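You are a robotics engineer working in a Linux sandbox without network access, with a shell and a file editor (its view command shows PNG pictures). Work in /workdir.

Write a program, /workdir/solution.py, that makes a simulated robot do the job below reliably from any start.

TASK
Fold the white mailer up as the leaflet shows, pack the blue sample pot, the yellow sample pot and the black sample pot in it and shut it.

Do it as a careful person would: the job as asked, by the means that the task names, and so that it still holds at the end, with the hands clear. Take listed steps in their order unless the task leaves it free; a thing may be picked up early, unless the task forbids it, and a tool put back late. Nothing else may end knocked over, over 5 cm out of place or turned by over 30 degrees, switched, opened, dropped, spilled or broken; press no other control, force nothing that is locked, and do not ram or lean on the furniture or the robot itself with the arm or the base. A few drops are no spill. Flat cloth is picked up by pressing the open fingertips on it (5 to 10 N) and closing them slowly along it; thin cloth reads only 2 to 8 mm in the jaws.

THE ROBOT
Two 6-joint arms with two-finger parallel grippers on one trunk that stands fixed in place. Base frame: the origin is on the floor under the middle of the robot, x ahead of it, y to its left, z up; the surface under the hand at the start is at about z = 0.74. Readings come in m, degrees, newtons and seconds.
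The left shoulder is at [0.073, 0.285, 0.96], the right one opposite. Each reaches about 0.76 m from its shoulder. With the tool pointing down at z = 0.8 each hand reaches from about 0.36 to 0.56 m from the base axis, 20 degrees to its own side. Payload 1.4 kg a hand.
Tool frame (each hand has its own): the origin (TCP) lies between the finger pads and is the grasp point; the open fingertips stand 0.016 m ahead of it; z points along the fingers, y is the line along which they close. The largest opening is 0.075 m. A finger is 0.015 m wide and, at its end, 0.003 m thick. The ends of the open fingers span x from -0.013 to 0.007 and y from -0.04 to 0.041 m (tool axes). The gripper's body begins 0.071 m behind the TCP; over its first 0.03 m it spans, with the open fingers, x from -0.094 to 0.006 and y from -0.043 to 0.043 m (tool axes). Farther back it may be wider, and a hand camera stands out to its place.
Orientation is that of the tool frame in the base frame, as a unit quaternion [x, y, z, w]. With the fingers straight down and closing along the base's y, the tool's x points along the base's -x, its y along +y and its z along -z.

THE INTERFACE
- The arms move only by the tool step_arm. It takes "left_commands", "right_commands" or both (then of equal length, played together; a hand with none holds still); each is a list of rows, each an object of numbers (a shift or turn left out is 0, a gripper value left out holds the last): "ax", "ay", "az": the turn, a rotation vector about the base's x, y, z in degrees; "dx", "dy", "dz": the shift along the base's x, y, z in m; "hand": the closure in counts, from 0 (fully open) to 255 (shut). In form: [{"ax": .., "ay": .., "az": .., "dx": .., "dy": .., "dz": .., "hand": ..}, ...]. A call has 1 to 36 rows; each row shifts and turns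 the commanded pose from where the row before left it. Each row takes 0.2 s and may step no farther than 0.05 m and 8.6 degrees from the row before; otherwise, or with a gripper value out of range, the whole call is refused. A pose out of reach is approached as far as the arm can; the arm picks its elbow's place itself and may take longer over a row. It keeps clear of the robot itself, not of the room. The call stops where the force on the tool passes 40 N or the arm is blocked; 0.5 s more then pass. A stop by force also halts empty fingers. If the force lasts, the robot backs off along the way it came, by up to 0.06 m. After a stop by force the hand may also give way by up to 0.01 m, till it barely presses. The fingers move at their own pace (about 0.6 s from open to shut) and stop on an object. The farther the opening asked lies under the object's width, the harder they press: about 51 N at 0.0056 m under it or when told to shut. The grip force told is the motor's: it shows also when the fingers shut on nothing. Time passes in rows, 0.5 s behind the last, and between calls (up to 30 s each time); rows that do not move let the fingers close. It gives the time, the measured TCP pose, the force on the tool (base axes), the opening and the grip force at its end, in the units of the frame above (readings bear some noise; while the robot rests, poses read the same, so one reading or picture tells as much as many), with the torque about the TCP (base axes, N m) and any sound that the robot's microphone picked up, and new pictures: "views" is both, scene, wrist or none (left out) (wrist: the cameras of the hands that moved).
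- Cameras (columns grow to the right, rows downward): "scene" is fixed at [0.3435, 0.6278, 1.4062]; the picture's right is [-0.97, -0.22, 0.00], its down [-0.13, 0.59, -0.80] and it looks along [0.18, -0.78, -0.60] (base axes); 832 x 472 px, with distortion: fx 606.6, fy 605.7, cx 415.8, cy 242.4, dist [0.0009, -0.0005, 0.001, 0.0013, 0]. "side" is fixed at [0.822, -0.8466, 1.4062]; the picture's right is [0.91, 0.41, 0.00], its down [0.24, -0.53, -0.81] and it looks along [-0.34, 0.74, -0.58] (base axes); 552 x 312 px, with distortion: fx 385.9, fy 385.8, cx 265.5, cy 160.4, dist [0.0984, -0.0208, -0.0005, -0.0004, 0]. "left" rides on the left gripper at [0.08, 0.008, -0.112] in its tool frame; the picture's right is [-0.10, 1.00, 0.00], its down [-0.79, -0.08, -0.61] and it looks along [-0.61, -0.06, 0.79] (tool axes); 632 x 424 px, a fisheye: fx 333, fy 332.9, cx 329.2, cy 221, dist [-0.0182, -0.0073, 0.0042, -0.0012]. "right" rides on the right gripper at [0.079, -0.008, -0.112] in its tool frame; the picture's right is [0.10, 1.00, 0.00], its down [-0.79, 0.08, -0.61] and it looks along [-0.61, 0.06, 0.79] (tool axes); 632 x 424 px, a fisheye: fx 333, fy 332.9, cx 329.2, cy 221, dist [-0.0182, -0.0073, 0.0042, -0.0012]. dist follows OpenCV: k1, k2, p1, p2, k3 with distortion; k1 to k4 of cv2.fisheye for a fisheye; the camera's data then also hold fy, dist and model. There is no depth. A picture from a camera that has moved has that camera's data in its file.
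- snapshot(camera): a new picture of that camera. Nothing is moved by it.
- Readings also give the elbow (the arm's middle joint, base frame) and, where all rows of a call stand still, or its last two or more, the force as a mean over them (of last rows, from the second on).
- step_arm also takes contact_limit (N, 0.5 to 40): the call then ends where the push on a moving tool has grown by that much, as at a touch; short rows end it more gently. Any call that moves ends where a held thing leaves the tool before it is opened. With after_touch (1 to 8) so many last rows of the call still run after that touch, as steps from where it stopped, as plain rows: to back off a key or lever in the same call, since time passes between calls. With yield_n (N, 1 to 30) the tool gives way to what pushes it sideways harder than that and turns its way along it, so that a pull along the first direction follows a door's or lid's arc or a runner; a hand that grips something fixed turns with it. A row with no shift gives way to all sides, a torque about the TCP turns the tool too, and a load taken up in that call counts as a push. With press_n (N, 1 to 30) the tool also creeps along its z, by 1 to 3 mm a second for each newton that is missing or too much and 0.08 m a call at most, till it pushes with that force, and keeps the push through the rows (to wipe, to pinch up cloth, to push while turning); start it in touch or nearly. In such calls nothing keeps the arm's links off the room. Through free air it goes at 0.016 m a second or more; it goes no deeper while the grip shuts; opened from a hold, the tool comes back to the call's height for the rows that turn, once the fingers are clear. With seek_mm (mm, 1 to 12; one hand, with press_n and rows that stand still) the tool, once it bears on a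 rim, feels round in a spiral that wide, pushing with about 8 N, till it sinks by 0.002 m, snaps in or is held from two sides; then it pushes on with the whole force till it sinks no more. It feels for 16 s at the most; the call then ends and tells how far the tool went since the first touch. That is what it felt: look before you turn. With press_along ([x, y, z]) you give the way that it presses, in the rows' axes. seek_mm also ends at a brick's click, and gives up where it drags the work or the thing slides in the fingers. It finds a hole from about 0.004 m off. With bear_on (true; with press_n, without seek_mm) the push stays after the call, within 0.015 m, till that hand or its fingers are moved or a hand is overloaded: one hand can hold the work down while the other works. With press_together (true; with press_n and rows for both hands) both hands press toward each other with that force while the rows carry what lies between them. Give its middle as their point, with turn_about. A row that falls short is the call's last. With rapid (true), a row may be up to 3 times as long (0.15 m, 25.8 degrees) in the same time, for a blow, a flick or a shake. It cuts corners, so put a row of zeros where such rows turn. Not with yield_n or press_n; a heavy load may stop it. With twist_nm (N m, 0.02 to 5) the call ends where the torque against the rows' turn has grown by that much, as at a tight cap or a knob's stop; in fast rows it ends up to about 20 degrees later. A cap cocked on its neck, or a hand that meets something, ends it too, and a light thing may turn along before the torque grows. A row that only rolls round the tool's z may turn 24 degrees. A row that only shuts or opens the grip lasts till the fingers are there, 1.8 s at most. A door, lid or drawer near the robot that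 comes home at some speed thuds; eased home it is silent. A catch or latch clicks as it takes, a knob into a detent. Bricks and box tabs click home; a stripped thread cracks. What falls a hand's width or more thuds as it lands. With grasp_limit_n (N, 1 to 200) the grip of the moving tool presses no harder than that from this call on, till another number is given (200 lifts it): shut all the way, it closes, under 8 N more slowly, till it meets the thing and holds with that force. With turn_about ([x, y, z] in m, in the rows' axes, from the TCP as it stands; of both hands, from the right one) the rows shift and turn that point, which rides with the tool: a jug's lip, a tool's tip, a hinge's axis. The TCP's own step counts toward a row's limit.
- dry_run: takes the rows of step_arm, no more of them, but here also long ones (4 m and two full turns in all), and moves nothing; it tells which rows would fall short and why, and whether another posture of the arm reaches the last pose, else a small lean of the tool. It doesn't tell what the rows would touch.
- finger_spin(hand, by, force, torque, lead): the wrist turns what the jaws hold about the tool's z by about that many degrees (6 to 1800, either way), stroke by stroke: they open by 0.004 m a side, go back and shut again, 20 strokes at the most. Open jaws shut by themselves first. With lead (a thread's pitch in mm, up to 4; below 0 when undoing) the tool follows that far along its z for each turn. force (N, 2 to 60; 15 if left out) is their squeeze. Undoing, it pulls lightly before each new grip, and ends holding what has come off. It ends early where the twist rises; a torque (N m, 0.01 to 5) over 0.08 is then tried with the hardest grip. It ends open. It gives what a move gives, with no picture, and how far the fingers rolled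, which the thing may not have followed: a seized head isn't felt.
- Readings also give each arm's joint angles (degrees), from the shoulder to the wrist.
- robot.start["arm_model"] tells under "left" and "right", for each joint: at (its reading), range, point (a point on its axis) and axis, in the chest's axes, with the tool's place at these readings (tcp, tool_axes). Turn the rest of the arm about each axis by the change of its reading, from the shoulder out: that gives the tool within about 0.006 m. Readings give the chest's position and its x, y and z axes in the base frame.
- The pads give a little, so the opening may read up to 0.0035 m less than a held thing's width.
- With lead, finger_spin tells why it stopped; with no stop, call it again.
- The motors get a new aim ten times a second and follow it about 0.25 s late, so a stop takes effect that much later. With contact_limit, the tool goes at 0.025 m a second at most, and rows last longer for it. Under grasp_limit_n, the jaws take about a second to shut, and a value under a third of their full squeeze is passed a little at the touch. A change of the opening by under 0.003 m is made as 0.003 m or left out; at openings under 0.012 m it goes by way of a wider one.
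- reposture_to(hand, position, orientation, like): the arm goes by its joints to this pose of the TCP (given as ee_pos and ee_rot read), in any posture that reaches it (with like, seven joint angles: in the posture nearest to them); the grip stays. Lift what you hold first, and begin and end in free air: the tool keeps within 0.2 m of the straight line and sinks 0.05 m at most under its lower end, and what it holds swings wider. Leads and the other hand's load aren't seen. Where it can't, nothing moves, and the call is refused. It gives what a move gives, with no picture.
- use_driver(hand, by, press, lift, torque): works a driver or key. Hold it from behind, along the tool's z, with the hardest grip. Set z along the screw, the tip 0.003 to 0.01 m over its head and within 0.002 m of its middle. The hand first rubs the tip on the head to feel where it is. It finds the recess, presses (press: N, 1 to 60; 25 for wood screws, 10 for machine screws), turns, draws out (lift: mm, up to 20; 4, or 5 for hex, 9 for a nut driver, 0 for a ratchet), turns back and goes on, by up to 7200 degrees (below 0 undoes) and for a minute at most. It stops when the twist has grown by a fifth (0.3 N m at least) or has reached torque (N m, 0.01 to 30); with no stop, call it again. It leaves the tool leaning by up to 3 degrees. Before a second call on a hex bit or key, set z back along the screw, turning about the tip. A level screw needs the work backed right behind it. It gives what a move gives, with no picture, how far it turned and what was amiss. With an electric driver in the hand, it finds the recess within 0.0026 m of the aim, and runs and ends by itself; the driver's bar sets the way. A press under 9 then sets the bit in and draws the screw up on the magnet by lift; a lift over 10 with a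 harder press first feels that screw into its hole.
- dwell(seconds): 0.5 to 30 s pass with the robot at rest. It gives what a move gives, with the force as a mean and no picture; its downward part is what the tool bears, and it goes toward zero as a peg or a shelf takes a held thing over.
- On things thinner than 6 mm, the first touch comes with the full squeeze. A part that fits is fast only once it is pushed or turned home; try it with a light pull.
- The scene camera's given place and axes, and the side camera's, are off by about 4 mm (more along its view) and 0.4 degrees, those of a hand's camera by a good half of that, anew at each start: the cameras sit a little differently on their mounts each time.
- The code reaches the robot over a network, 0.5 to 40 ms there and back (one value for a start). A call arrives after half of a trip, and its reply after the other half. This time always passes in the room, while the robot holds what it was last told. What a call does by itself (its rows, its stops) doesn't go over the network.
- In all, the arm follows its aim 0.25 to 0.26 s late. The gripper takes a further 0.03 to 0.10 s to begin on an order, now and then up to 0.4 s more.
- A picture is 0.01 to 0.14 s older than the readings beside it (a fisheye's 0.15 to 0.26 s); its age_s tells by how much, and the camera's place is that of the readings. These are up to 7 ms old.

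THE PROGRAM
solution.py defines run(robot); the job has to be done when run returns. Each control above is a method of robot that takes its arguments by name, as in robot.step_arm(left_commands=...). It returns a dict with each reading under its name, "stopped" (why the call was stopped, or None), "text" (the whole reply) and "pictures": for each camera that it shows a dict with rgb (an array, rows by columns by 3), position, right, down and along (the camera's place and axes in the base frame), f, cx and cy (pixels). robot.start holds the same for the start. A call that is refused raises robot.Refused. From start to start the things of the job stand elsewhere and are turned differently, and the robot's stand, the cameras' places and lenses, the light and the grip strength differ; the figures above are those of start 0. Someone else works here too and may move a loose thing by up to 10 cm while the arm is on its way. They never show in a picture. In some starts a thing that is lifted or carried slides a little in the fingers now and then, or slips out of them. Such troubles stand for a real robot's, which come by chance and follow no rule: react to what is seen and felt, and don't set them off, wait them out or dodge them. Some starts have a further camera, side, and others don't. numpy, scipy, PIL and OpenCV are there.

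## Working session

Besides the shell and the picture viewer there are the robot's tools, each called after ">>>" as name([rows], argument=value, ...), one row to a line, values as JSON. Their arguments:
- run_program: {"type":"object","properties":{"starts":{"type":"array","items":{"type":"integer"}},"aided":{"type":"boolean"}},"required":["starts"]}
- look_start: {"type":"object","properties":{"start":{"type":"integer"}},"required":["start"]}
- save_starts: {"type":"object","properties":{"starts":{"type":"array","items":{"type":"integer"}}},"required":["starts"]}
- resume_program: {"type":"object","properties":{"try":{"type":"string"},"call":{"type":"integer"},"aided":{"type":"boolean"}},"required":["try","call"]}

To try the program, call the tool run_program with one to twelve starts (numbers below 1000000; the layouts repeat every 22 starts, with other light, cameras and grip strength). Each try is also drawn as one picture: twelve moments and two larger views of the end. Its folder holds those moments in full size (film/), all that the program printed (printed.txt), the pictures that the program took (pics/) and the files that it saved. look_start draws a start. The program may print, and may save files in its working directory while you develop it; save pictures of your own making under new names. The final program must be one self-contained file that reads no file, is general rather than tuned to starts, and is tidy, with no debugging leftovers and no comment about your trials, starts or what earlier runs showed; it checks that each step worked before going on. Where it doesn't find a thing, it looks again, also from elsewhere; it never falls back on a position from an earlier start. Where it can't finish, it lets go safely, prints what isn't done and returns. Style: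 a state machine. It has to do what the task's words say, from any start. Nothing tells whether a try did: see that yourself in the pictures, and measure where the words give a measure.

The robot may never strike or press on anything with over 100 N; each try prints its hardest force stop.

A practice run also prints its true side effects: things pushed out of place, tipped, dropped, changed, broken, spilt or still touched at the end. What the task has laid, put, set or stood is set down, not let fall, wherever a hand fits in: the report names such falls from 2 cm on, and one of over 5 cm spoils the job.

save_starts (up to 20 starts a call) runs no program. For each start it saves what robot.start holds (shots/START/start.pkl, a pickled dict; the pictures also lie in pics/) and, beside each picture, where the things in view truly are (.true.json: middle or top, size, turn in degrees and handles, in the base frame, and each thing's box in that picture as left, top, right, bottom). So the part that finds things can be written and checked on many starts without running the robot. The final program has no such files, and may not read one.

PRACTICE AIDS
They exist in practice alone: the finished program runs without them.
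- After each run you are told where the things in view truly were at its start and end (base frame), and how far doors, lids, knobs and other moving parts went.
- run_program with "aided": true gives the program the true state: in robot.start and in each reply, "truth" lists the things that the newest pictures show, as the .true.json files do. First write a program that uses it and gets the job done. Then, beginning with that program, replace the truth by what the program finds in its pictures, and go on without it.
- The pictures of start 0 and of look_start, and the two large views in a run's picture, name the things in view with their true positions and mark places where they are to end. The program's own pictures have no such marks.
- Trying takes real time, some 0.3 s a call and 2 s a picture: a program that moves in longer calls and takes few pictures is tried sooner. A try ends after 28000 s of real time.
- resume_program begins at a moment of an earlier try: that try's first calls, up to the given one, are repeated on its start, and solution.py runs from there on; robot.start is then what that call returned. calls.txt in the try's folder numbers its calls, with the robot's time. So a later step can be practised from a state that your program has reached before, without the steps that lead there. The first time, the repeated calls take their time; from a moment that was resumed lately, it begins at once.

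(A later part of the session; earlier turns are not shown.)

>>> run_program(starts=[0,1,2,3,4,5,6,7,8,9,10,11], aided=true)

```text
start 0: the program ran to its end; ended at 274 s after 179 calls; force stops 0; side effects: none; picture: runs/085_start0/film.png
truly, at the start (base frame, m): white mailer middle [0.417, -0.103, 0.741], turned 61.0 degrees; blue sample pot middle [0.444, 0.148, 0.752], turned -98.0 degrees; white mailer inside top [0.414, -0.101, 0.743], turned 61.0 degrees; yellow sample pot middle [0.41, -0.456, 0.752], turned -54.0 degrees; black sample pot middle [0.498, -0.32, 0.752], turned -34.0 degrees; white mailer lid middle [0.255, -0.015, 0.741], turned to -0.0 degrees (shut 90.0, open 0.0); white mailer right lid wing middle [0.305, 0.079, 0.741], turned to 0.0 degrees (shut 90.0, open 0.0); white mailer back wall middle [0.336, -0.058, 0.741], turned to -0.0 degrees (shut 90.0, open 0.0); white mailer left inner wall middle [0.325, -0.273, 0.741], turned to 0.0 degrees (shut 90.0, open 0.0); white mailer tuck flap middle [0.178, 0.027, 0.741], turned to -0.0 degrees (shut 90.0, open 0.0); white mailer left wall top middle [0.341, -0.243, 0.741], turned to 0.0 degrees (shut 90.0, open 0.0); white mailer right back ear middle [0.393, 0.044, 0.741], turned to 0.0 degrees (shut 90.0, open 0.0); white mailer left lid wing middle [0.204, -0.107, 0.741], turned to 0.0 degrees (shut 90.0, open 0.0); white mailer left outer wall middle [0.358, -0.213, 0.741], turned to 0.0 degrees (shut 90.0, open 0.0); white mailer left front ear middle [0.442, -0.25, 0.741], turned to -0.0 degrees (shut 90.0, open 0.0); white mailer left back ear middle [0.281, -0.162, 0.741], turned to 0.0 degrees (shut 90.0, open 0.0)
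truly, at the end (base frame, m): white mailer middle [0.47, -0.072, 0.742], turned 19.0 degrees; blue sample pot middle [0.531, 0.411, 0.752], turned -63.0 degrees; white mailer inside top [0.469, -0.068, 0.743], turned 19.0 degrees; yellow sample pot middle [0.41, -0.456, 0.752], turned -54.0 degrees; black sample pot middle [0.53, -0.429, 0.752], turned -47.0 degrees; white mailer tuck flap middle [0.379, 0.185, 0.742], turned to 0.2 degrees (shut 90.0, open 0.0); white mailer left front ear middle [0.39, -0.197, 0.742], turned to 0.0 degrees (shut 90.0, open 0.0); white mailer left inner wall middle [0.287, -0.136, 0.742], turned to 0.0 degrees (shut 90.0, open 0.0); white mailer left wall top middle [0.319, -0.125, 0.742], turned to 0.0 degrees (shut 90.0, open 0.0); white mailer lid middle [0.409, 0.102, 0.741], turned to 0.0 degrees (shut 90.0, open 0.0); white mailer left outer wall middle [0.352, -0.113, 0.742], turned to 0.0 degrees (shut 90.0, open 0.0); white mailer front wall middle [0.501, -0.159, 0.741], turned to 0.0 degrees (shut 90.0, open 0.0); white mailer right lid wing middle [0.508, 0.138, 0.742], turned to 0.1 degrees (shut 90.0, open 0.0); white mailer left lid wing middle [0.309, 0.068, 0.742], turned to 0.1 degrees (shut 90.0, open 0.0); white mailer left back ear middle [0.329, -0.024, 0.742], turned to 0.1 degrees (shut 90.0, open 0.0); white mailer back wall middle [0.439, 0.016, 0.742], turned to -0.0 degrees (shut 90.0, open 0.0)
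truly, parts that move: white mailer lid turns from 90 (shut) to 0 (open) degrees: -0 at the start, -0 to -0 on the way, 0 at the end; white mailer right lid wing turns from 90 (shut) to 0 (open) degrees: 0 at the start, 0 to 0.1 on the way, 0.1 at the end; white mailer back wall turns from 90 (shut) to 0 (open) degrees: -0 at the start, -0 to -0 on the way, -0 at the end; white mailer left inner wall turns from 90 (shut) to 0 (open) degrees: 0 at the start, 0 to 0 on the way, 0 at the end; white mailer tuck flap turns from 90 (shut) to 0 (open) degrees: -0 at the start, -0 to 0.2 on the way, 0.2 at the end; white mailer left wall top turns from 90 (shut) to 0 (open) degrees: 0 at the start, 0 to 0 on the way, 0 at the end; white mailer right back ear turns from 90 (shut) to 0 (open) degrees: 0 at the start, 0 to 0.2 on the way, 0.2 at the end; white mailer left lid wing turns from 90 (shut) to 0 (open) degrees: 0 at the start, 0 to 0.1 on the way, 0.1 at the end
   #179 r(-265 58 179) o(-90 18 -0.4) e(4 -11 19) F(2 4 -3) w74.9 #179 t=274 real=350 end

start 1: the program ran to its end; ended at 967 s after 537 calls; force stops 0; side effects: none; picture: runs/085_start1/film.png
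truly, at the start (base frame, m): white mailer middle [0.452, 0.123, 0.741], turned -71.0 degrees; blue sample pot middle [0.558, 0.372, 0.752], turned -11.0 degrees; white mailer inside top [0.456, 0.125, 0.743], turned -71.0 degrees; yellow sample pot middle [0.564, -0.135, 0.752], turned 113.0 degrees; black sample pot middle [0.472, -0.194, 0.752], turned -176.0 degrees; white mailer left front ear middle [0.326, 0.203, 0.741], turned to -0.0 degrees (shut 90.0, open 0.0); white mailer left wall top middle [0.399, 0.274, 0.741], turned to 0.0 degrees (shut 90.0, open 0.0); white mailer left outer wall middle [0.41, 0.241, 0.741], turned to 0.0 degrees (shut 90.0, open 0.0); white mailer left inner wall middle [0.387, 0.306, 0.741], turned to 0.0 degrees (shut 90.0, open 0.0); white mailer front wall middle [0.365, 0.092, 0.741], turned to 0.0 degrees (shut 90.0, open 0.0); white mailer left back ear middle [0.499, 0.264, 0.741], turned to 0.0 degrees (shut 90.0, open 0.0); white mailer back wall middle [0.54, 0.154, 0.741], turned to -0.0 degrees (shut 90.0, open 0.0); white mailer right front ear middle [0.405, -0.018, 0.741], turned to -0.0 degrees (shut 90.0, open 0.0); white mailer left lid wing middle [0.592, 0.284, 0.741], turned to 0.0 degrees (shut 90.0, open 0.0); white mailer right outer wall middle [0.494, 0.005, 0.741], turned to 0.0 degrees (shut 90.0, open 0.0); white mailer lid middle [0.626, 0.185, 0.741], turned to -0.0 degrees (shut 90.0, open 0.0)
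truly, at the end (base frame, m): white mailer middle [0.39, 0.046, 0.741], turned -86.0 degrees; blue sample pot middle [0.558, 0.372, 0.752], turned -11.0 degrees; white mailer inside top [0.394, 0.046, 0.743], turned -86.0 degrees; yellow sample pot middle [0.53, -0.421, 0.752], turned 80.0 degrees; black sample pot middle [0.445, -0.422, 0.752], turned 151.0 degrees; white mailer left inner wall middle [0.38, 0.195, 0.796], turned to -3.3 degrees (shut 90.0, open 0.0); white mailer left wall top middle [0.38, 0.199, 0.762], turned to 84.4 degrees (shut 90.0, open 0.0); white mailer left lid wing middle [0.45, 0.155, 0.865], turned to 0.9 degrees (shut 90.0, open 0.0); white mailer left outer wall middle [0.382, 0.169, 0.75], turned to 15.7 degrees (shut 90.0, open 0.0); white mailer left front ear middle [0.35, 0.134, 0.771], turned to 88.6 degrees (shut 90.0, open 0.0); white mailer left back ear middle [0.419, 0.143, 0.773], turned to 78.8 degrees (shut 90.0, open 0.0); white mailer right lid wing middle [0.463, -0.055, 0.865], turned to 0.9 degrees (shut 90.0, open 0.0); white mailer right wall top middle [0.395, -0.044, 0.805], turned to 82.3 degrees (shut 90.0, open 0.0); white mailer right front ear middle [0.362, -0.046, 0.771], turned to 89.6 degrees (shut 90.0, open 0.0); white mailer tuck flap middle [0.461, 0.05, 0.952], turned to 0.1 degrees (shut 90.0, open 0.0); white mailer right outer wall middle [0.396, -0.048, 0.773], turned to 89.6 degrees (shut 90.0, open 0.0)
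truly, parts that move: white mailer left front ear turns from 90 (shut) to 0 (open) degrees: -0 at the start, -27.4 to 151 on the way, 88.6 at the end; white mailer left wall top turns from 90 (shut) to 0 (open) degrees: 0 at the start, -0.1 to 155.3 on the way, 84.4 at the end; white mailer left outer wall turns from 90 (shut) to 0 (open) degrees: 0 at the start, -0.4 to 90.4 on the way, 15.7 at the end; white mailer left inner wall turns from 90 (shut) to 0 (open) degrees: 0 at the start, -36.8 to 112 on the way, -3.3 at the end; white mailer front wall turns from 90 (shut) to 0 (open) degrees: 0 at the start, 0 to 147.8 on the way, 90.8 at the end; white mailer left back ear turns from 90 (shut) to 0 (open) degrees: 0 at the start, 0 to 153.9 on the way, 78.8 at the end; white mailer back wall turns from 90 (shut) to 0 (open) degrees: -0 at the start, -0.2 to 90.5 on the way, 87.6 at the end; white mailer right front ear turns from 90 (shut) to 0 (open) degrees: -0 at the start, -27.4 to 151.1 on the way, 89.6 at the end
   #537 r(-91 -397 157) o(-3 14 -0.2) e(-3 1 -2) F(-3 1 -1) w74.8 #537 t=967 real=1372 end

start 2: the program ran to its end; ended at 715 s after 468 calls; force stops 0; side effects: none; picture: runs/085_start2/film.png
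truly, at the start (base frame, m): white mailer middle [0.322, 0.064, 0.741], turned -87.0 degrees; blue sample pot middle [0.557, 0.288, 0.752], turned 170.0 degrees; white mailer inside top [0.326, 0.065, 0.743], turned -87.0 degrees; yellow sample pot middle [0.468, -0.166, 0.752], turned -47.0 degrees; black sample pot middle [0.585, -0.104, 0.752], turned 18.0 degrees; white mailer left outer wall middle [0.315, 0.189, 0.741], turned to 0.0 degrees (shut 90.0, open 0.0); white mailer left wall top middle [0.313, 0.224, 0.741], turned to 0.0 degrees (shut 90.0, open 0.0); white mailer left front ear middle [0.224, 0.176, 0.741], turned to -0.0 degrees (shut 90.0, open 0.0); white mailer front wall middle [0.23, 0.059, 0.741], turned to 0.0 degrees (shut 90.0, open 0.0); white mailer left inner wall middle [0.311, 0.258, 0.741], turned to 0.0 degrees (shut 90.0, open 0.0); white mailer left back ear middle [0.407, 0.187, 0.741], turned to 0.0 degrees (shut 90.0, open 0.0); white mailer back wall middle [0.415, 0.07, 0.741], turned to -0.0 degrees (shut 90.0, open 0.0); white mailer left lid wing middle [0.501, 0.18, 0.741], turned to 0.0 degrees (shut 90.0, open 0.0); white mailer right outer wall middle [0.329, -0.06, 0.741], turned to 0.0 degrees (shut 90.0, open 0.0); white mailer right front ear middle [0.237, -0.058, 0.741], turned to -0.0 degrees (shut 90.0, open 0.0); white mailer lid middle [0.506, 0.075, 0.741], turned to -0.0 degrees (shut 90.0, open 0.0)
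truly, at the end (base frame, m): white mailer middle [0.382, 0.025, 0.742], turned -96.0 degrees; blue sample pot middle [0.529, 0.42, 0.752], turned -175.0 degrees; white mailer inside top [0.386, 0.024, 0.743], turned -96.0 degrees; yellow sample pot middle [0.529, -0.424, 0.752], turned -86.0 degrees; black sample pot middle [0.45, -0.451, 0.752], turned -24.0 degrees; white mailer left inner wall middle [0.404, 0.218, 0.742], turned to 0.0 degrees (shut 90.0, open 0.0); white mailer right inner wall middle [0.365, -0.129, 0.82], turned to 1.2 degrees (shut 90.0, open 0.0); white mailer left front ear middle [0.328, 0.149, 0.771], turned to -9.1 degrees (shut 90.0, open 0.0); white mailer left wall top middle [0.4, 0.184, 0.742], turned to 0.0 degrees (shut 90.0, open 0.0); white mailer right wall top middle [0.366, -0.114, 0.789], turned to 19.9 degrees (shut 90.0, open 0.0); white mailer left outer wall middle [0.396, 0.149, 0.742], turned to 0.0 degrees (shut 90.0, open 0.0); white mailer right outer wall middle [0.369, -0.091, 0.764], turned to 44.2 degrees (shut 90.0, open 0.0); white mailer left back ear middle [0.486, 0.13, 0.75], turned to 18.2 degrees (shut 90.0, open 0.0); white mailer right front ear middle [0.335, -0.062, 0.774], turned to 86.4 degrees (shut 90.0, open 0.0); white mailer right back ear middle [0.463, -0.078, 0.769], turned to 84.2 degrees (shut 90.0, open 0.0); white mailer front wall middle [0.319, 0.032, 0.773], turned to 85.8 degrees (shut 90.0, open 0.0)
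truly, parts that move: white mailer left outer wall turns from 90 (shut) to 0 (open) degrees: 0 at the start, 0 to 1.7 on the way, 0 at the end; white mailer left wall top turns from 90 (shut) to 0 (open) degrees: 0 at the start, 0 to 0.1 on the way, 0 at the end; white mailer left front ear turns from 90 (shut) to 0 (open) degrees: -0 at the start, -23.1 to 0.4 on the way, -9.1 at the end; white mailer front wall turns from 90 (shut) to 0 (open) degrees: 0 at the start, 0 to 146.3 on the way, 85.8 at the end; white mailer left inner wall turns from 90 (shut) to 0 (open) degrees: 0 at the start, 0 to 0.1 on the way, 0 at the end; white mailer left back ear turns from 90 (shut) to 0 (open) degrees: 0 at the start, 0 to 54.9 on the way, 18.2 at the end; white mailer back wall turns from 90 (shut) to 0 (open) degrees: -0 at the start, -0.3 to 1.4 on the way, -0 at the end; white mailer left lid wing turns from 90 (shut) to 0 (open) degrees: 0 at the start, 0 to 1.3 on the way, 1.2 at the end
   #468 r(-15 -398 163) o(6 15 2.3) e(0 -0 3) F(0 0 2) w74.5 #468 t=715 real=821 end

start 3: the program ran to its end; ended at 1006 s after 585 calls; force stops 3, the hardest at 40 N; side effects: none; picture: runs/085_start3/film.png
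truly, at the start (base frame, m): white mailer middle [0.448, -0.006, 0.741], turned -110.0 degrees; blue sample pot middle [0.448, 0.297, 0.752], turned 18.0 degrees; white mailer inside top [0.452, -0.007, 0.743], turned -110.0 degrees; yellow sample pot middle [0.303, -0.274, 0.752], turned -103.0 degrees; black sample pot middle [0.512, -0.209, 0.752], turned 41.0 degrees; white mailer front wall middle [0.361, 0.026, 0.741], turned to 0.0 degrees (shut 90.0, open 0.0); white mailer left front ear middle [0.402, 0.136, 0.741], turned to -0.0 degrees (shut 90.0, open 0.0); white mailer right front ear middle [0.322, -0.084, 0.741], turned to -0.0 degrees (shut 90.0, open 0.0); white mailer right inner wall middle [0.381, -0.188, 0.741], turned to 0.0 degrees (shut 90.0, open 0.0); white mailer right wall top middle [0.393, -0.156, 0.741], turned to 0.0 degrees (shut 90.0, open 0.0); white mailer left outer wall middle [0.491, 0.112, 0.741], turned to 0.0 degrees (shut 90.0, open 0.0); white mailer right outer wall middle [0.405, -0.123, 0.741], turned to 0.0 degrees (shut 90.0, open 0.0); white mailer left wall top middle [0.503, 0.144, 0.741], turned to 0.0 degrees (shut 90.0, open 0.0); white mailer left inner wall middle [0.515, 0.177, 0.741], turned to 0.0 degrees (shut 90.0, open 0.0); white mailer right back ear middle [0.494, -0.148, 0.741], turned to 0.0 degrees (shut 90.0, open 0.0); white mailer back wall middle [0.536, -0.038, 0.741], turned to -0.0 degrees (shut 90.0, open 0.0)
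truly, at the end (base frame, m): white mailer middle [0.448, -0.018, 0.741], turned -77.0 degrees; blue sample pot middle [0.461, 0.019, 0.755], turned 33.0 degrees; white mailer inside top [0.452, -0.017, 0.743], turned -77.0 degrees; yellow sample pot middle [0.471, -0.043, 0.755], turned -97.0 degrees; black sample pot middle [0.424, -0.025, 0.755], turned 37.0 degrees; white mailer right front ear middle [0.434, -0.114, 0.772], turned to 89.5 degrees (shut 90.0, open 0.0); white mailer right wall top middle [0.468, -0.106, 0.805], turned to 86.8 degrees (shut 90.0, open 0.0); white mailer right outer wall middle [0.469, -0.11, 0.773], turned to 89.6 degrees (shut 90.0, open 0.0); white mailer left wall top middle [0.428, 0.07, 0.805], turned to 81.1 degrees (shut 90.0, open 0.0); white mailer right inner wall middle [0.467, -0.103, 0.774], turned to 92.6 degrees (shut 90.0, open 0.0); white mailer right lid wing middle [0.465, -0.093, 0.779], turned to 103.3 degrees (shut 90.0, open 0.0); white mailer left outer wall middle [0.428, 0.073, 0.773], turned to 89.6 degrees (shut 90.0, open 0.0); white mailer left front ear middle [0.395, 0.062, 0.772], turned to 89.5 degrees (shut 90.0, open 0.0); white mailer left inner wall middle [0.429, 0.066, 0.775], turned to 98.2 degrees (shut 90.0, open 0.0); white mailer left back ear middle [0.461, 0.077, 0.771], turned to 89.6 degrees (shut 90.0, open 0.0); white mailer right back ear middle [0.5, -0.099, 0.771], turned to 89.6 degrees (shut 90.0, open 0.0)
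truly, parts that move: white mailer front wall turns from 90 (shut) to 0 (open) degrees: 0 at the start, -0.8 to 145.4 on the way, 89.2 at the end; white mailer left front ear turns from 90 (shut) to 0 (open) degrees: -0 at the start, -20.5 to 149.5 on the way, 89.5 at the end; white mailer right front ear turns from 90 (shut) to 0 (open) degrees: -0 at the start, -20.5 to 148.8 on the way, 89.5 at the end; white mailer right inner wall turns from 90 (shut) to 0 (open) degrees: 0 at the start, -0.1 to 110.2 on the way, 92.6 at the end; white mailer right wall top turns from 90 (shut) to 0 (open) degrees: 0 at the start, 0 to 98.1 on the way, 86.8 at the end; white mailer left outer wall turns from 90 (shut) to 0 (open) degrees: 0 at the start, 0 to 90.4 on the way, 89.6 at the end; white mailer right outer wall turns from 90 (shut) to 0 (open) degrees: 0 at the start, 0 to 90.4 on the way, 89.6 at the end; white mailer left wall top turns from 90 (shut) to 0 (open) degrees: 0 at the start, 0 to 97.8 on the way, 81.1 at the end
DONE #584 t=1006 real=1327 end

start 4: the program ran to its end; ended at 820 s after 459 calls; force stops 0; side effects: none; picture: runs/085_start4/film.png
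truly, at the start (base frame, m): white mailer middle [0.427, -0.021, 0.741], turned -105.0 degrees; blue sample pot middle [0.575, 0.373, 0.752], turned 164.0 degrees; white mailer inside top [0.431, -0.022, 0.743], turned -105.0 degrees; yellow sample pot middle [0.455, -0.353, 0.752], turned 140.0 degrees; black sample pot middle [0.515, -0.263, 0.752], turned 137.0 degrees; white mailer right inner wall middle [0.377, -0.209, 0.741], turned to 0.0 degrees (shut 90.0, open 0.0); white mailer right wall top middle [0.386, -0.176, 0.741], turned to 0.0 degrees (shut 90.0, open 0.0); white mailer left front ear middle [0.369, 0.116, 0.741], turned to -0.0 degrees (shut 90.0, open 0.0); white mailer right outer wall middle [0.395, -0.142, 0.741], turned to 0.0 degrees (shut 90.0, open 0.0); white mailer right front ear middle [0.308, -0.111, 0.741], turned to -0.0 degrees (shut 90.0, open 0.0); white mailer front wall middle [0.338, 0.003, 0.741], turned to 0.0 degrees (shut 90.0, open 0.0); white mailer right back ear middle [0.486, -0.158, 0.741], turned to 0.0 degrees (shut 90.0, open 0.0); white mailer left outer wall middle [0.459, 0.1, 0.741], turned to 0.0 degrees (shut 90.0, open 0.0); white mailer left wall top middle [0.468, 0.133, 0.741], turned to 0.0 degrees (shut 90.0, open 0.0); white mailer left inner wall middle [0.477, 0.166, 0.741], turned to 0.0 degrees (shut 90.0, open 0.0); white mailer back wall middle [0.517, -0.045, 0.741], turned to -0.0 degrees (shut 90.0, open 0.0)
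truly, at the end (base frame, m): white mailer middle [0.441, -0.027, 0.741], turned -88.0 degrees; blue sample pot middle [0.459, 0.006, 0.755], turned 158.0 degrees; white mailer inside top [0.445, -0.026, 0.743], turned -88.0 degrees; yellow sample pot middle [0.455, -0.052, 0.755], turned 146.0 degrees; black sample pot middle [0.414, -0.026, 0.755], turned 135.0 degrees; white mailer right wall top middle [0.443, -0.117, 0.805], turned to 87.1 degrees (shut 90.0, open 0.0); white mailer right front ear middle [0.409, -0.118, 0.772], turned to 89.5 degrees (shut 90.0, open 0.0); white mailer right outer wall middle [0.443, -0.12, 0.773], turned to 89.6 degrees (shut 90.0, open 0.0); white mailer right lid wing middle [0.439, -0.103, 0.799], turned to 103.4 degrees (shut 90.0, open 0.0); white mailer right inner wall middle [0.443, -0.113, 0.774], turned to 92.2 degrees (shut 90.0, open 0.0); white mailer right back ear middle [0.477, -0.116, 0.771], turned to 89.6 degrees (shut 90.0, open 0.0); white mailer left wall top middle [0.438, 0.064, 0.805], turned to 79.7 degrees (shut 90.0, open 0.0); white mailer left front ear middle [0.404, 0.063, 0.772], turned to 89.6 degrees (shut 90.0, open 0.0); white mailer left outer wall middle [0.438, 0.067, 0.773], turned to 89.6 degrees (shut 90.0, open 0.0); white mailer left lid wing middle [0.435, 0.05, 0.799], turned to 103.1 degrees (shut 90.0, open 0.0); white mailer left inner wall middle [0.438, 0.06, 0.775], turned to 99.5 degrees (shut 90.0, open 0.0)
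truly, parts that move: white mailer right inner wall turns from 90 (shut) to 0 (open) degrees: 0 at the start, -0.1 to 110.4 on the way, 92.2 at the end; white mailer right wall top turns from 90 (shut) to 0 (open) degrees: 0 at the start, -0.1 to 98.1 on the way, 87.1 at the end; white mailer left front ear turns from 90 (shut) to 0 (open) degrees: -0 at the start, -23.9 to 150.7 on the way, 89.6 at the end; white mailer right outer wall turns from 90 (shut) to 0 (open) degrees: 0 at the start, -0.4 to 90.4 on the way, 89.6 at the end; white mailer right front ear turns from 90 (shut) to 0 (open) degrees: -0 at the start, -23.9 to 149.4 on the way, 89.5 at the end; white mailer front wall turns from 90 (shut) to 0 (open) degrees: 0 at the start, 0 to 146.7 on the way, 89.3 at the end; white mailer right back ear turns from 90 (shut) to 0 (open) degrees: 0 at the start, 0 to 153.4 on the way, 89.6 at the end; white mailer left outer wall turns from 90 (shut) to 0 (open) degrees: 0 at the start, 0 to 90.4 on the way, 89.6 at the end
   #459 r(-123 -339 161) o(-1 15 0.1) e(-3 -0 1) F(1 -1 2) w74.7 #459 t=820 real=1114 end

start 5: the program ran to its end; ended at 403 s after 274 calls; force stops 5, the hardest at 40 N; side effects: none; picture: runs/085_start5/film.png
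truly, at the start (base frame, m): white mailer middle [0.441, 0.146, 0.741], turned 99.0 degrees; blue sample pot middle [0.616, 0.36, 0.752], turned 132.0 degrees; white mailer inside top [0.437, 0.145, 0.743], turned 99.0 degrees; yellow sample pot middle [0.573, -0.091, 0.752], turned -118.0 degrees; black sample pot middle [0.513, -0.16, 0.752], turned 1.0 degrees; white mailer right back ear middle [0.332, 0.247, 0.741], turned to 0.0 degrees (shut 90.0, open 0.0); white mailer right outer wall middle [0.422, 0.269, 0.741], turned to 0.0 degrees (shut 90.0, open 0.0); white mailer right wall top middle [0.416, 0.303, 0.741], turned to 0.0 degrees (shut 90.0, open 0.0); white mailer right inner wall middle [0.411, 0.337, 0.741], turned to 0.0 degrees (shut 90.0, open 0.0); white mailer right lid wing middle [0.242, 0.221, 0.741], turned to 0.0 degrees (shut 90.0, open 0.0); white mailer back wall middle [0.349, 0.131, 0.741], turned to -0.0 degrees (shut 90.0, open 0.0); white mailer lid middle [0.259, 0.117, 0.741], turned to -0.0 degrees (shut 90.0, open 0.0); white mailer right front ear middle [0.513, 0.276, 0.741], turned to -0.0 degrees (shut 90.0, open 0.0); white mailer front wall middle [0.533, 0.16, 0.741], turned to 0.0 degrees (shut 90.0, open 0.0); white mailer tuck flap middle [0.173, 0.103, 0.741], turned to -0.0 degrees (shut 90.0, open 0.0); white mailer left back ear middle [0.369, 0.015, 0.741], turned to 0.0 degrees (shut 90.0, open 0.0)
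truly, at the end (base frame, m): white mailer middle [0.464, 0.101, 0.742], turned 140.0 degrees; blue sample pot middle [0.541, 0.432, 0.752], turned 142.0 degrees; white mailer inside top [0.461, 0.098, 0.743], turned 140.0 degrees; yellow sample pot middle [0.532, -0.414, 0.752], turned -154.0 degrees; black sample pot middle [0.447, -0.411, 0.752], turned -33.0 degrees; white mailer right inner wall middle [0.315, 0.226, 0.742], turned to -0.0 degrees (shut 90.0, open 0.0); white mailer right front ear middle [0.433, 0.247, 0.742], turned to 0.1 degrees (shut 90.0, open 0.0); white mailer right wall top middle [0.342, 0.204, 0.742], turned to 0.3 degrees (shut 90.0, open 0.0); white mailer right outer wall middle [0.368, 0.181, 0.742], turned to -0.0 degrees (shut 90.0, open 0.0); white mailer tuck flap middle [0.288, -0.107, 0.742], turned to 0.3 degrees (shut 90.0, open 0.0); white mailer left lid wing middle [0.424, -0.109, 0.742], turned to 0.0 degrees (shut 90.0, open 0.0); white mailer right back ear middle [0.315, 0.107, 0.742], turned to 0.3 degrees (shut 90.0, open 0.0); white mailer front wall middle [0.523, 0.172, 0.742], turned to 0.1 degrees (shut 90.0, open 0.0); white mailer lid middle [0.345, -0.04, 0.742], turned to 0.0 degrees (shut 90.0, open 0.0); white mailer left back ear middle [0.494, -0.045, 0.742], turned to 0.3 degrees (shut 90.0, open 0.0); white mailer back wall middle [0.403, 0.03, 0.742], turned to -0.0 degrees (shut 90.0, open 0.0)
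truly, parts that move: white mailer right back ear turns from 90 (shut) to 0 (open) degrees: 0 at the start, 0 to 0.3 on the way, 0.3 at the end; white mailer right outer wall turns from 90 (shut) to 0 (open) degrees: 0 at the start, 0 to 0 on the way, -0 at the end; white mailer right wall top turns from 90 (shut) to 0 (open) degrees: 0 at the start, 0 to 0.4 on the way, 0.3 at the end; white mailer right inner wall turns from 90 (shut) to 0 (open) degrees: 0 at the start, 0 to 0 on the way, -0 at the end; white mailer right lid wing turns from 90 (shut) to 0 (open) degrees: 0 at the start, 0 to 0.1 on the way, 0.1 at the end; white mailer back wall turns from 90 (shut) to 0 (open) degrees: -0 at the start, -0 to -0 on the way, -0 at the end; white mailer lid turns from 90 (shut) to 0 (open) degrees: -0 at the start, -0 to -0 on the way, 0 at the end; white mailer right front ear turns from 90 (shut) to 0 (open) degrees: -0 at the start, -0 to 0.1 on the way, 0.1 at the end
   #273 r(407 204 154) o(131 14 -0.8) e(7 -2 -6) F(1 0 2) w75.0 #273 t=402 real=438 end

start 6: the program ran to its end; ended at 811 s after 472 calls; force stops 0; side effects: none; picture: runs/085_start6/film.png
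truly, at the start (base frame, m): white mailer middle [0.449, -0.068, 0.741], turned -14.0 degrees; blue sample pot middle [0.325, 0.289, 0.752], turned 78.0 degrees; white mailer inside top [0.45, -0.064, 0.743], turned -14.0 degrees; yellow sample pot middle [0.414, -0.277, 0.752], turned 77.0 degrees; black sample pot middle [0.347, -0.359, 0.752], turned -148.0 degrees; white mailer left inner wall middle [0.261, -0.02, 0.741], turned to 0.0 degrees (shut 90.0, open 0.0); white mailer left back ear middle [0.358, 0.05, 0.741], turned to 0.0 degrees (shut 90.0, open 0.0); white mailer left wall top middle [0.294, -0.029, 0.741], turned to 0.0 degrees (shut 90.0, open 0.0); white mailer left front ear middle [0.313, -0.128, 0.741], turned to -0.0 degrees (shut 90.0, open 0.0); white mailer left outer wall middle [0.328, -0.037, 0.741], turned to 0.0 degrees (shut 90.0, open 0.0); white mailer front wall middle [0.427, -0.158, 0.741], turned to 0.0 degrees (shut 90.0, open 0.0); white mailer left lid wing middle [0.392, 0.138, 0.741], turned to 0.0 degrees (shut 90.0, open 0.0); white mailer back wall middle [0.472, 0.023, 0.741], turned to -0.0 degrees (shut 90.0, open 0.0); white mailer right front ear middle [0.541, -0.185, 0.741], turned to -0.0 degrees (shut 90.0, open 0.0); white mailer lid middle [0.494, 0.111, 0.741], turned to -0.0 degrees (shut 90.0, open 0.0); white mailer right outer wall middle [0.57, -0.098, 0.741], turned to 0.0 degrees (shut 90.0, open 0.0)
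truly, at the end (base frame, m): white mailer middle [0.431, -0.016, 0.741], turned -89.0 degrees; blue sample pot middle [0.454, 0.014, 0.755], turned 85.0 degrees; white mailer inside top [0.435, -0.015, 0.743], turned -89.0 degrees; yellow sample pot middle [0.462, -0.041, 0.755], turned 77.0 degrees; black sample pot middle [0.409, -0.016, 0.755], turned -130.0 degrees; white mailer right wall top middle [0.433, -0.106, 0.805], turned to 81.2 degrees (shut 90.0, open 0.0); white mailer right front ear middle [0.398, -0.106, 0.772], turned to 89.5 degrees (shut 90.0, open 0.0); white mailer right outer wall middle [0.433, -0.109, 0.773], turned to 89.6 degrees (shut 90.0, open 0.0); white mailer right lid wing middle [0.429, -0.092, 0.794], turned to 103.4 degrees (shut 90.0, open 0.0); white mailer right inner wall middle [0.433, -0.102, 0.775], turned to 98.0 degrees (shut 90.0, open 0.0); white mailer left wall top middle [0.429, 0.075, 0.805], turned to 80.4 degrees (shut 90.0, open 0.0); white mailer right back ear middle [0.466, -0.105, 0.771], turned to 89.6 degrees (shut 90.0, open 0.0); white mailer left front ear middle [0.394, 0.074, 0.772], turned to 89.5 degrees (shut 90.0, open 0.0); white mailer left outer wall middle [0.428, 0.078, 0.773], turned to 89.6 degrees (shut 90.0, open 0.0); white mailer left lid wing middle [0.425, 0.061, 0.794], turned to 103.1 degrees (shut 90.0, open 0.0); white mailer left inner wall middle [0.429, 0.071, 0.775], turned to 98.8 degrees (shut 90.0, open 0.0)
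truly, parts that move: white mailer left inner wall turns from 90 (shut) to 0 (open) degrees: 0 at the start, -0.1 to 110.4 on the way, 98.8 at the end; white mailer left back ear turns from 90 (shut) to 0 (open) degrees: 0 at the start, 0 to 153.4 on the way, 89.6 at the end; white mailer left wall top turns from 90 (shut) to 0 (open) degrees: 0 at the start, -0.1 to 98.2 on the way, 80.4 at the end; white mailer left front ear turns from 90 (shut) to 0 (open) degrees: -0 at the start, -20.9 to 147 on the way, 89.5 at the end; white mailer left outer wall turns from 90 (shut) to 0 (open) degrees: 0 at the start, 0 to 90.4 on the way, 89.6 at the end; white mailer front wall turns from 90 (shut) to 0 (open) degrees: 0 at the start, 0 to 145.5 on the way, 89.3 at the end; white mailer left lid wing turns from 90 (shut) to 0 (open) degrees: 0 at the start, 0 to 172 on the way, 103.1 at the end; white mailer back wall turns from 90 (shut) to 0 (open) degrees: -0 at the start, -0.4 to 91.2 on the way, 91.2 at the end
   #472 r(-118 -342 158) o(-1 14 -0.1) e(-5 -2 -2) F(-1 -1 2) w74.9 #472 t=811 real=1118 end

start 7: the program ran to its end; ended at 125 s after 91 calls; force stops 0; side effects: none; picture: runs/085_start7/film.png
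truly, at the start (base frame, m): white mailer middle [0.431, 0.142, 0.741], turned -103.0 degrees; blue sample pot middle [0.529, 0.451, 0.752], turned 55.0 degrees; white mailer inside top [0.435, 0.141, 0.743], turned -103.0 degrees; yellow sample pot middle [0.501, -0.094, 0.752], turned 172.0 degrees; black sample pot middle [0.678, -0.238, 0.752], turned -1.0 degrees; white mailer front wall middle [0.341, 0.163, 0.741], turned to 0.0 degrees (shut 90.0, open 0.0); white mailer left front ear middle [0.369, 0.277, 0.741], turned to -0.0 degrees (shut 90.0, open 0.0); white mailer left outer wall middle [0.46, 0.263, 0.741], turned to 0.0 degrees (shut 90.0, open 0.0); white mailer right front ear middle [0.315, 0.049, 0.741], turned to -0.0 degrees (shut 90.0, open 0.0); white mailer left wall top middle [0.468, 0.297, 0.741], turned to 0.0 degrees (shut 90.0, open 0.0); white mailer left inner wall middle [0.476, 0.331, 0.741], turned to 0.0 degrees (shut 90.0, open 0.0); white mailer right outer wall middle [0.402, 0.02, 0.741], turned to 0.0 degrees (shut 90.0, open 0.0); white mailer back wall middle [0.522, 0.12, 0.741], turned to -0.0 degrees (shut 90.0, open 0.0); white mailer left back ear middle [0.547, 0.235, 0.741], turned to 0.0 degrees (shut 90.0, open 0.0); white mailer right wall top middle [0.394, -0.014, 0.741], turned to 0.0 degrees (shut 90.0, open 0.0); white mailer right back ear middle [0.493, 0.006, 0.741], turned to 0.0 degrees (shut 90.0, open 0.0)
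truly, at the end (base frame, m): white mailer middle [0.431, 0.142, 0.741], turned -103.0 degrees; blue sample pot middle [0.529, 0.451, 0.752], turned 55.0 degrees; white mailer inside top [0.435, 0.141, 0.743], turned -103.0 degrees; yellow sample pot middle [0.529, -0.414, 0.752], turned 133.0 degrees; black sample pot middle [0.678, -0.238, 0.752], turned -1.0 degrees; white mailer left front ear middle [0.369, 0.277, 0.741], turned to -0.0 degrees (shut 90.0, open 0.0); white mailer left inner wall middle [0.476, 0.331, 0.741], turned to 0.0 degrees (shut 90.0, open 0.0); white mailer left wall top middle [0.468, 0.297, 0.741], turned to 0.0 degrees (shut 90.0, open 0.0); white mailer left outer wall middle [0.46, 0.263, 0.741], turned to 0.0 degrees (shut 90.0, open 0.0); white mailer front wall middle [0.341, 0.163, 0.741], turned to 0.0 degrees (shut 90.0, open 0.0); white mailer left back ear middle [0.547, 0.235, 0.741], turned to 0.0 degrees (shut 90.0, open 0.0); white mailer back wall middle [0.522, 0.12, 0.741], turned to -0.0 degrees (shut 90.0, open 0.0); white mailer right inner wall middle [0.386, -0.047, 0.741], turned to 0.0 degrees (shut 90.0, open 0.0); white mailer right front ear middle [0.315, 0.049, 0.741], turned to -0.0 degrees (shut 90.0, open 0.0); white mailer right wall top middle [0.394, -0.014, 0.741], turned to 0.0 degrees (shut 90.0, open 0.0); white mailer left lid wing middle [0.636, 0.201, 0.741], turned to 0.0 degrees (shut 90.0, open 0.0)
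truly, parts that move: white mailer front wall turns from 90 (shut) to 0 (open) degrees: 0 at the start, 0 to 0 on the way, 0 at the end; white mailer left front ear turns from 90 (shut) to 0 (open) degrees: -0 at the start, -0 to -0 on the way, -0 at the end; white mailer left outer wall turns from 90 (shut) to 0 (open) degrees: 0 at the start, 0 to 0 on the way, 0 at the end; white mailer right front ear turns from 90 (shut) to 0 (open) degrees: -0 at the start, -0 to -0 on the way, -0 at the end; white mailer left wall top turns from 90 (shut) to 0 (open) degrees: 0 at the start, 0 to 0 on the way, 0 at the end; white mailer left inner wall turns from 90 (shut) to 0 (open) degrees: 0 at the start, 0 to 0 on the way, 0 at the end; white mailer right outer wall turns from 90 (shut) to 0 (open) degrees: 0 at the start, 0 to 0 on the way, 0 at the end; white mailer back wall turns from 90 (shut) to 0 (open) degrees: -0 at the start, -0 to -0 on the way, -0 at the end
   #91 r(15 -505 162) o(13 15 -0.4) e(-1 1 2) F(2 1 2) w74.9 #91 t=125 real=142 end

start 8: the program ran to its end; ended at 736 s after 496 calls; force stops 0; side effects: none; picture: runs/085_start8/film.png
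truly, at the start (base frame, m): white mailer middle [0.543, 0.158, 0.741], turned 87.0 degrees; blue sample pot middle [0.393, 0.35, 0.752], turned 178.0 degrees; white mailer inside top [0.539, 0.158, 0.743], turned 87.0 degrees; yellow sample pot middle [0.659, -0.275, 0.752], turned 172.0 degrees; black sample pot middle [0.451, -0.215, 0.752], turned -127.0 degrees; white mailer right lid wing middle [0.362, 0.272, 0.741], turned to 0.0 degrees (shut 90.0, open 0.0); white mailer lid middle [0.358, 0.167, 0.741], turned to -0.0 degrees (shut 90.0, open 0.0); white mailer tuck flap middle [0.271, 0.171, 0.741], turned to -0.0 degrees (shut 90.0, open 0.0); white mailer right back ear middle [0.456, 0.28, 0.741], turned to 0.0 degrees (shut 90.0, open 0.0); white mailer back wall middle [0.449, 0.163, 0.741], turned to -0.0 degrees (shut 90.0, open 0.0); white mailer left lid wing middle [0.353, 0.061, 0.741], turned to 0.0 degrees (shut 90.0, open 0.0); white mailer right outer wall middle [0.548, 0.283, 0.741], turned to 0.0 degrees (shut 90.0, open 0.0); white mailer left back ear middle [0.446, 0.045, 0.741], turned to 0.0 degrees (shut 90.0, open 0.0); white mailer right wall top middle [0.55, 0.318, 0.741], turned to 0.0 degrees (shut 90.0, open 0.0); white mailer right inner wall middle [0.551, 0.352, 0.741], turned to 0.0 degrees (shut 90.0, open 0.0); white mailer left outer wall middle [0.537, 0.033, 0.741], turned to 0.0 degrees (shut 90.0, open 0.0)
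truly, at the end (base frame, m): white mailer middle [0.543, 0.158, 0.741], turned 87.0 degrees; blue sample pot middle [0.393, 0.35, 0.752], turned 178.0 degrees; white mailer inside top [0.539, 0.158, 0.743], turned 87.0 degrees; yellow sample pot middle [0.659, -0.275, 0.752], turned 172.0 degrees; black sample pot middle [0.451, -0.215, 0.752], turned -127.0 degrees; white mailer right lid wing middle [0.362, 0.272, 0.741], turned to 0.0 degrees (shut 90.0, open 0.0); white mailer right back ear middle [0.456, 0.28, 0.741], turned to 0.0 degrees (shut 90.0, open 0.0); white mailer lid middle [0.358, 0.167, 0.741], turned to -0.0 degrees (shut 90.0, open 0.0); white mailer tuck flap middle [0.271, 0.171, 0.741], turned to -0.0 degrees (shut 90.0, open 0.0); white mailer right inner wall middle [0.551, 0.352, 0.741], turned to 0.0 degrees (shut 90.0, open 0.0); white mailer right wall top middle [0.55, 0.318, 0.741], turned to 0.0 degrees (shut 90.0, open 0.0); white mailer right outer wall middle [0.548, 0.283, 0.741], turned to 0.0 degrees (shut 90.0, open 0.0); white mailer back wall middle [0.449, 0.163, 0.741], turned to -0.0 degrees (shut 90.0, open 0.0); white mailer left lid wing middle [0.353, 0.061, 0.741], turned to 0.0 degrees (shut 90.0, open 0.0); white mailer right front ear middle [0.639, 0.271, 0.741], turned to -0.0 degrees (shut 90.0, open 0.0); white mailer left back ear middle [0.446, 0.045, 0.741], turned to 0.0 degrees (shut 90.0, open 0.0)
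truly, parts that move: white mailer right lid wing turns from 90 (shut) to 0 (open) degrees: 0 at the start, 0 to 0 on the way, 0 at the end; white mailer lid turns from 90 (shut) to 0 (open) degrees: -0 at the start, -0 to -0 on the way, -0 at the end; white mailer tuck flap turns from 90 (shut) to 0 (open) degrees: -0 at the start, -0 to -0 on the way, -0 at the end; white mailer right back ear turns from 90 (shut) to 0 (open) degrees: 0 at the start, 0 to 0 on the way, 0 at the end; white mailer back wall turns from 90 (shut) to 0 (open) degrees: -0 at the start, -0 to -0 on the way, -0 at the end; white mailer left lid wing turns from 90 (shut) to 0 (open) degrees: 0 at the start, 0 to 0 on the way, 0 at the end; white mailer right outer wall turns from 90 (shut) to 0 (open) degrees: 0 at the start, 0 to 0 on the way, 0 at the end; white mailer left back ear turns from 90 (shut) to 0 (open) degrees: 0 at the start, 0 to 0 on the way, 0 at the end
   #496 r(191 525 160) o(-178 15 -0.0) e(3 1 0) F(-2 1 2) w74.6 #496 t=736 real=808 end

start 9: the program ran to its end; ended at 691 s after 428 calls; force stops 0; side effects: none; picture: runs/085_start9/film.png
truly, at the start (base frame, m): white mailer middle [0.367, -0.077, 0.741], turned -57.0 degrees; blue sample pot middle [0.37, 0.309, 0.752], turned -81.0 degrees; white mailer inside top [0.37, -0.074, 0.743], turned -57.0 degrees; yellow sample pot middle [0.583, -0.261, 0.752], turned -25.0 degrees; black sample pot middle [0.548, -0.378, 0.752], turned 2.0 degrees; white mailer left wall top middle [0.279, 0.057, 0.741], turned to 0.0 degrees (shut 90.0, open 0.0); white mailer left outer wall middle [0.298, 0.028, 0.741], turned to 0.0 degrees (shut 90.0, open 0.0); white mailer left back ear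 middle [0.379, 0.072, 0.741], turned to 0.0 degrees (shut 90.0, open 0.0); white mailer left inner wall middle [0.26, 0.086, 0.741], turned to 0.0 degrees (shut 90.0, open 0.0); white mailer left front ear middle [0.226, -0.029, 0.741], turned to -0.0 degrees (shut 90.0, open 0.0); white mailer right front ear middle [0.355, -0.225, 0.741], turned to -0.0 degrees (shut 90.0, open 0.0); white mailer left lid wing middle [0.464, 0.113, 0.741], turned to 0.0 degrees (shut 90.0, open 0.0); white mailer back wall middle [0.445, -0.025, 0.741], turned to -0.0 degrees (shut 90.0, open 0.0); white mailer front wall middle [0.29, -0.128, 0.741], turned to 0.0 degrees (shut 90.0, open 0.0); white mailer right outer wall middle [0.436, -0.181, 0.741], turned to 0.0 degrees (shut 90.0, open 0.0); white mailer lid middle [0.521, 0.025, 0.741], turned to -0.0 degrees (shut 90.0, open 0.0)
truly, at the end (base frame, m): white mailer middle [0.382, 0.005, 0.742], turned -89.0 degrees; blue sample pot middle [0.529, 0.417, 0.752], turned -70.0 degrees; white mailer inside top [0.386, 0.005, 0.743], turned -89.0 degrees; yellow sample pot middle [0.527, -0.463, 0.752], turned -48.0 degrees; black sample pot middle [0.548, -0.378, 0.752], turned 2.0 degrees; white mailer left inner wall middle [0.379, 0.158, 0.821], turned to 1.3 degrees (shut 90.0, open 0.0); white mailer right inner wall middle [0.385, -0.154, 0.817], turned to 0.6 degrees (shut 90.0, open 0.0); white mailer left wall top middle [0.379, 0.144, 0.79], turned to 19.1 degrees (shut 90.0, open 0.0); white mailer right wall top middle [0.385, -0.136, 0.787], turned to 16.1 degrees (shut 90.0, open 0.0); white mailer left outer wall middle [0.38, 0.121, 0.764], turned to 45.8 degrees (shut 90.0, open 0.0); white mailer left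 front ear middle [0.345, 0.096, 0.773], turned to 87.7 degrees (shut 90.0, open 0.0); white mailer right outer wall middle [0.384, -0.111, 0.763], turned to 42.6 degrees (shut 90.0, open 0.0); white mailer right front ear middle [0.348, -0.088, 0.773], turned to 84.3 degrees (shut 90.0, open 0.0); white mailer left back ear middle [0.472, 0.097, 0.769], turned to 89.4 degrees (shut 90.0, open 0.0); white mailer right back ear middle [0.476, -0.083, 0.769], turned to 89.3 degrees (shut 90.0, open 0.0); white mailer front wall middle [0.319, 0.004, 0.773], turned to 87.1 degrees (shut 90.0, open 0.0)
truly, parts that move: white mailer left wall top turns from 90 (shut) to 0 (open) degrees: 0 at the start, -0.1 to 44.8 on the way, 19.1 at the end; white mailer left outer wall turns from 90 (shut) to 0 (open) degrees: 0 at the start, 0 to 90.4 on the way, 45.8 at the end; white mailer left back ear turns from 90 (shut) to 0 (open) degrees: 0 at the start, 0 to 153.9 on the way, 89.4 at the end; white mailer left inner wall turns from 90 (shut) to 0 (open) degrees: 0 at the start, 0 to 13 on the way, 1.3 at the end; white mailer left front ear turns from 90 (shut) to 0 (open) degrees: -0 at the start, -28.2 to 149.6 on the way, 87.7 at the end; white mailer right front ear turns from 90 (shut) to 0 (open) degrees: -0 at the start, -28.2 to 151 on the way, 84.3 at the end; white mailer left lid wing turns from 90 (shut) to 0 (open) degrees: 0 at the start, 0 to 1.2 on the way, 1.2 at the end; white mailer back wall turns from 90 (shut) to 0 (open) degrees: -0 at the start, -0.3 to 1.9 on the way, -0 at the end
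   #428 r(-60 -369 163) o(-1 15 -0.4) e(0 -1 3) F(-2 1 1) w74.9 #428 t=691 real=836 end

start 10: the program ran to its end; ended at 887 s after 532 calls; force stops 2, the hardest at 40 N; side effects: none; picture: runs/085_start10/film.png
truly, at the start (base frame, m): white mailer middle [0.412, -0.077, 0.741], turned -106.0 degrees; blue sample pot middle [0.348, 0.216, 0.752], turned -41.0 degrees; white mailer inside top [0.416, -0.078, 0.743], turned -106.0 degrees; yellow sample pot middle [0.345, -0.417, 0.752], turned -160.0 degrees; black sample pot middle [0.464, -0.329, 0.752], turned -159.0 degrees; white mailer right inner wall middle [0.357, -0.263, 0.741], turned to 0.0 degrees (shut 90.0, open 0.0); white mailer right wall top middle [0.367, -0.23, 0.741], turned to 0.0 degrees (shut 90.0, open 0.0); white mailer left front ear middle [0.357, 0.062, 0.741], turned to -0.0 degrees (shut 90.0, open 0.0); white mailer right front ear middle [0.291, -0.164, 0.741], turned to -0.0 degrees (shut 90.0, open 0.0); white mailer right outer wall middle [0.377, -0.197, 0.741], turned to 0.0 degrees (shut 90.0, open 0.0); white mailer front wall middle [0.323, -0.051, 0.741], turned to 0.0 degrees (shut 90.0, open 0.0); white mailer left outer wall middle [0.447, 0.043, 0.741], turned to 0.0 degrees (shut 90.0, open 0.0); white mailer right back ear middle [0.467, -0.215, 0.741], turned to 0.0 degrees (shut 90.0, open 0.0); white mailer left wall top middle [0.457, 0.077, 0.741], turned to 0.0 degrees (shut 90.0, open 0.0); white mailer left inner wall middle [0.466, 0.109, 0.741], turned to 0.0 degrees (shut 90.0, open 0.0); white mailer back wall middle [0.501, -0.103, 0.741], turned to -0.0 degrees (shut 90.0, open 0.0)
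truly, at the end (base frame, m): white mailer middle [0.373, -0.045, 0.741], turned -73.0 degrees; blue sample pot middle [0.526, 0.415, 0.752], turned -12.0 degrees; white mailer inside top [0.377, -0.044, 0.743], turned -73.0 degrees; yellow sample pot middle [0.345, -0.417, 0.752], turned -160.0 degrees; black sample pot middle [0.523, -0.427, 0.752], turned -169.0 degrees; white mailer right inner wall middle [0.421, -0.202, 0.81], turned to 0.7 degrees (shut 90.0, open 0.0); white mailer right wall top middle [0.416, -0.184, 0.782], turned to 19.5 degrees (shut 90.0, open 0.0); white mailer right front ear middle [0.365, -0.147, 0.774], turned to 78.7 degrees (shut 90.0, open 0.0); white mailer right outer wall middle [0.408, -0.158, 0.76], turned to 36.4 degrees (shut 90.0, open 0.0); white mailer left inner wall middle [0.33, 0.092, 0.799], turned to 1.6 degrees (shut 90.0, open 0.0); white mailer left wall top middle [0.328, 0.1, 0.765], turned to 84.0 degrees (shut 90.0, open 0.0); white mailer left lid wing middle [0.486, 0.101, 0.827], turned to 1.0 degrees (shut 90.0, open 0.0); white mailer right back ear middle [0.461, -0.112, 0.782], turned to 90.3 degrees (shut 90.0, open 0.0); white mailer left outer wall middle [0.336, 0.073, 0.752], turned to 18.9 degrees (shut 90.0, open 0.0); white mailer front wall middle [0.311, -0.064, 0.773], turned to 84.9 degrees (shut 90.0, open 0.0); white mailer left back ear middle [0.408, 0.06, 0.782], turned to 89.5 degrees (shut 90.0, open 0.0)
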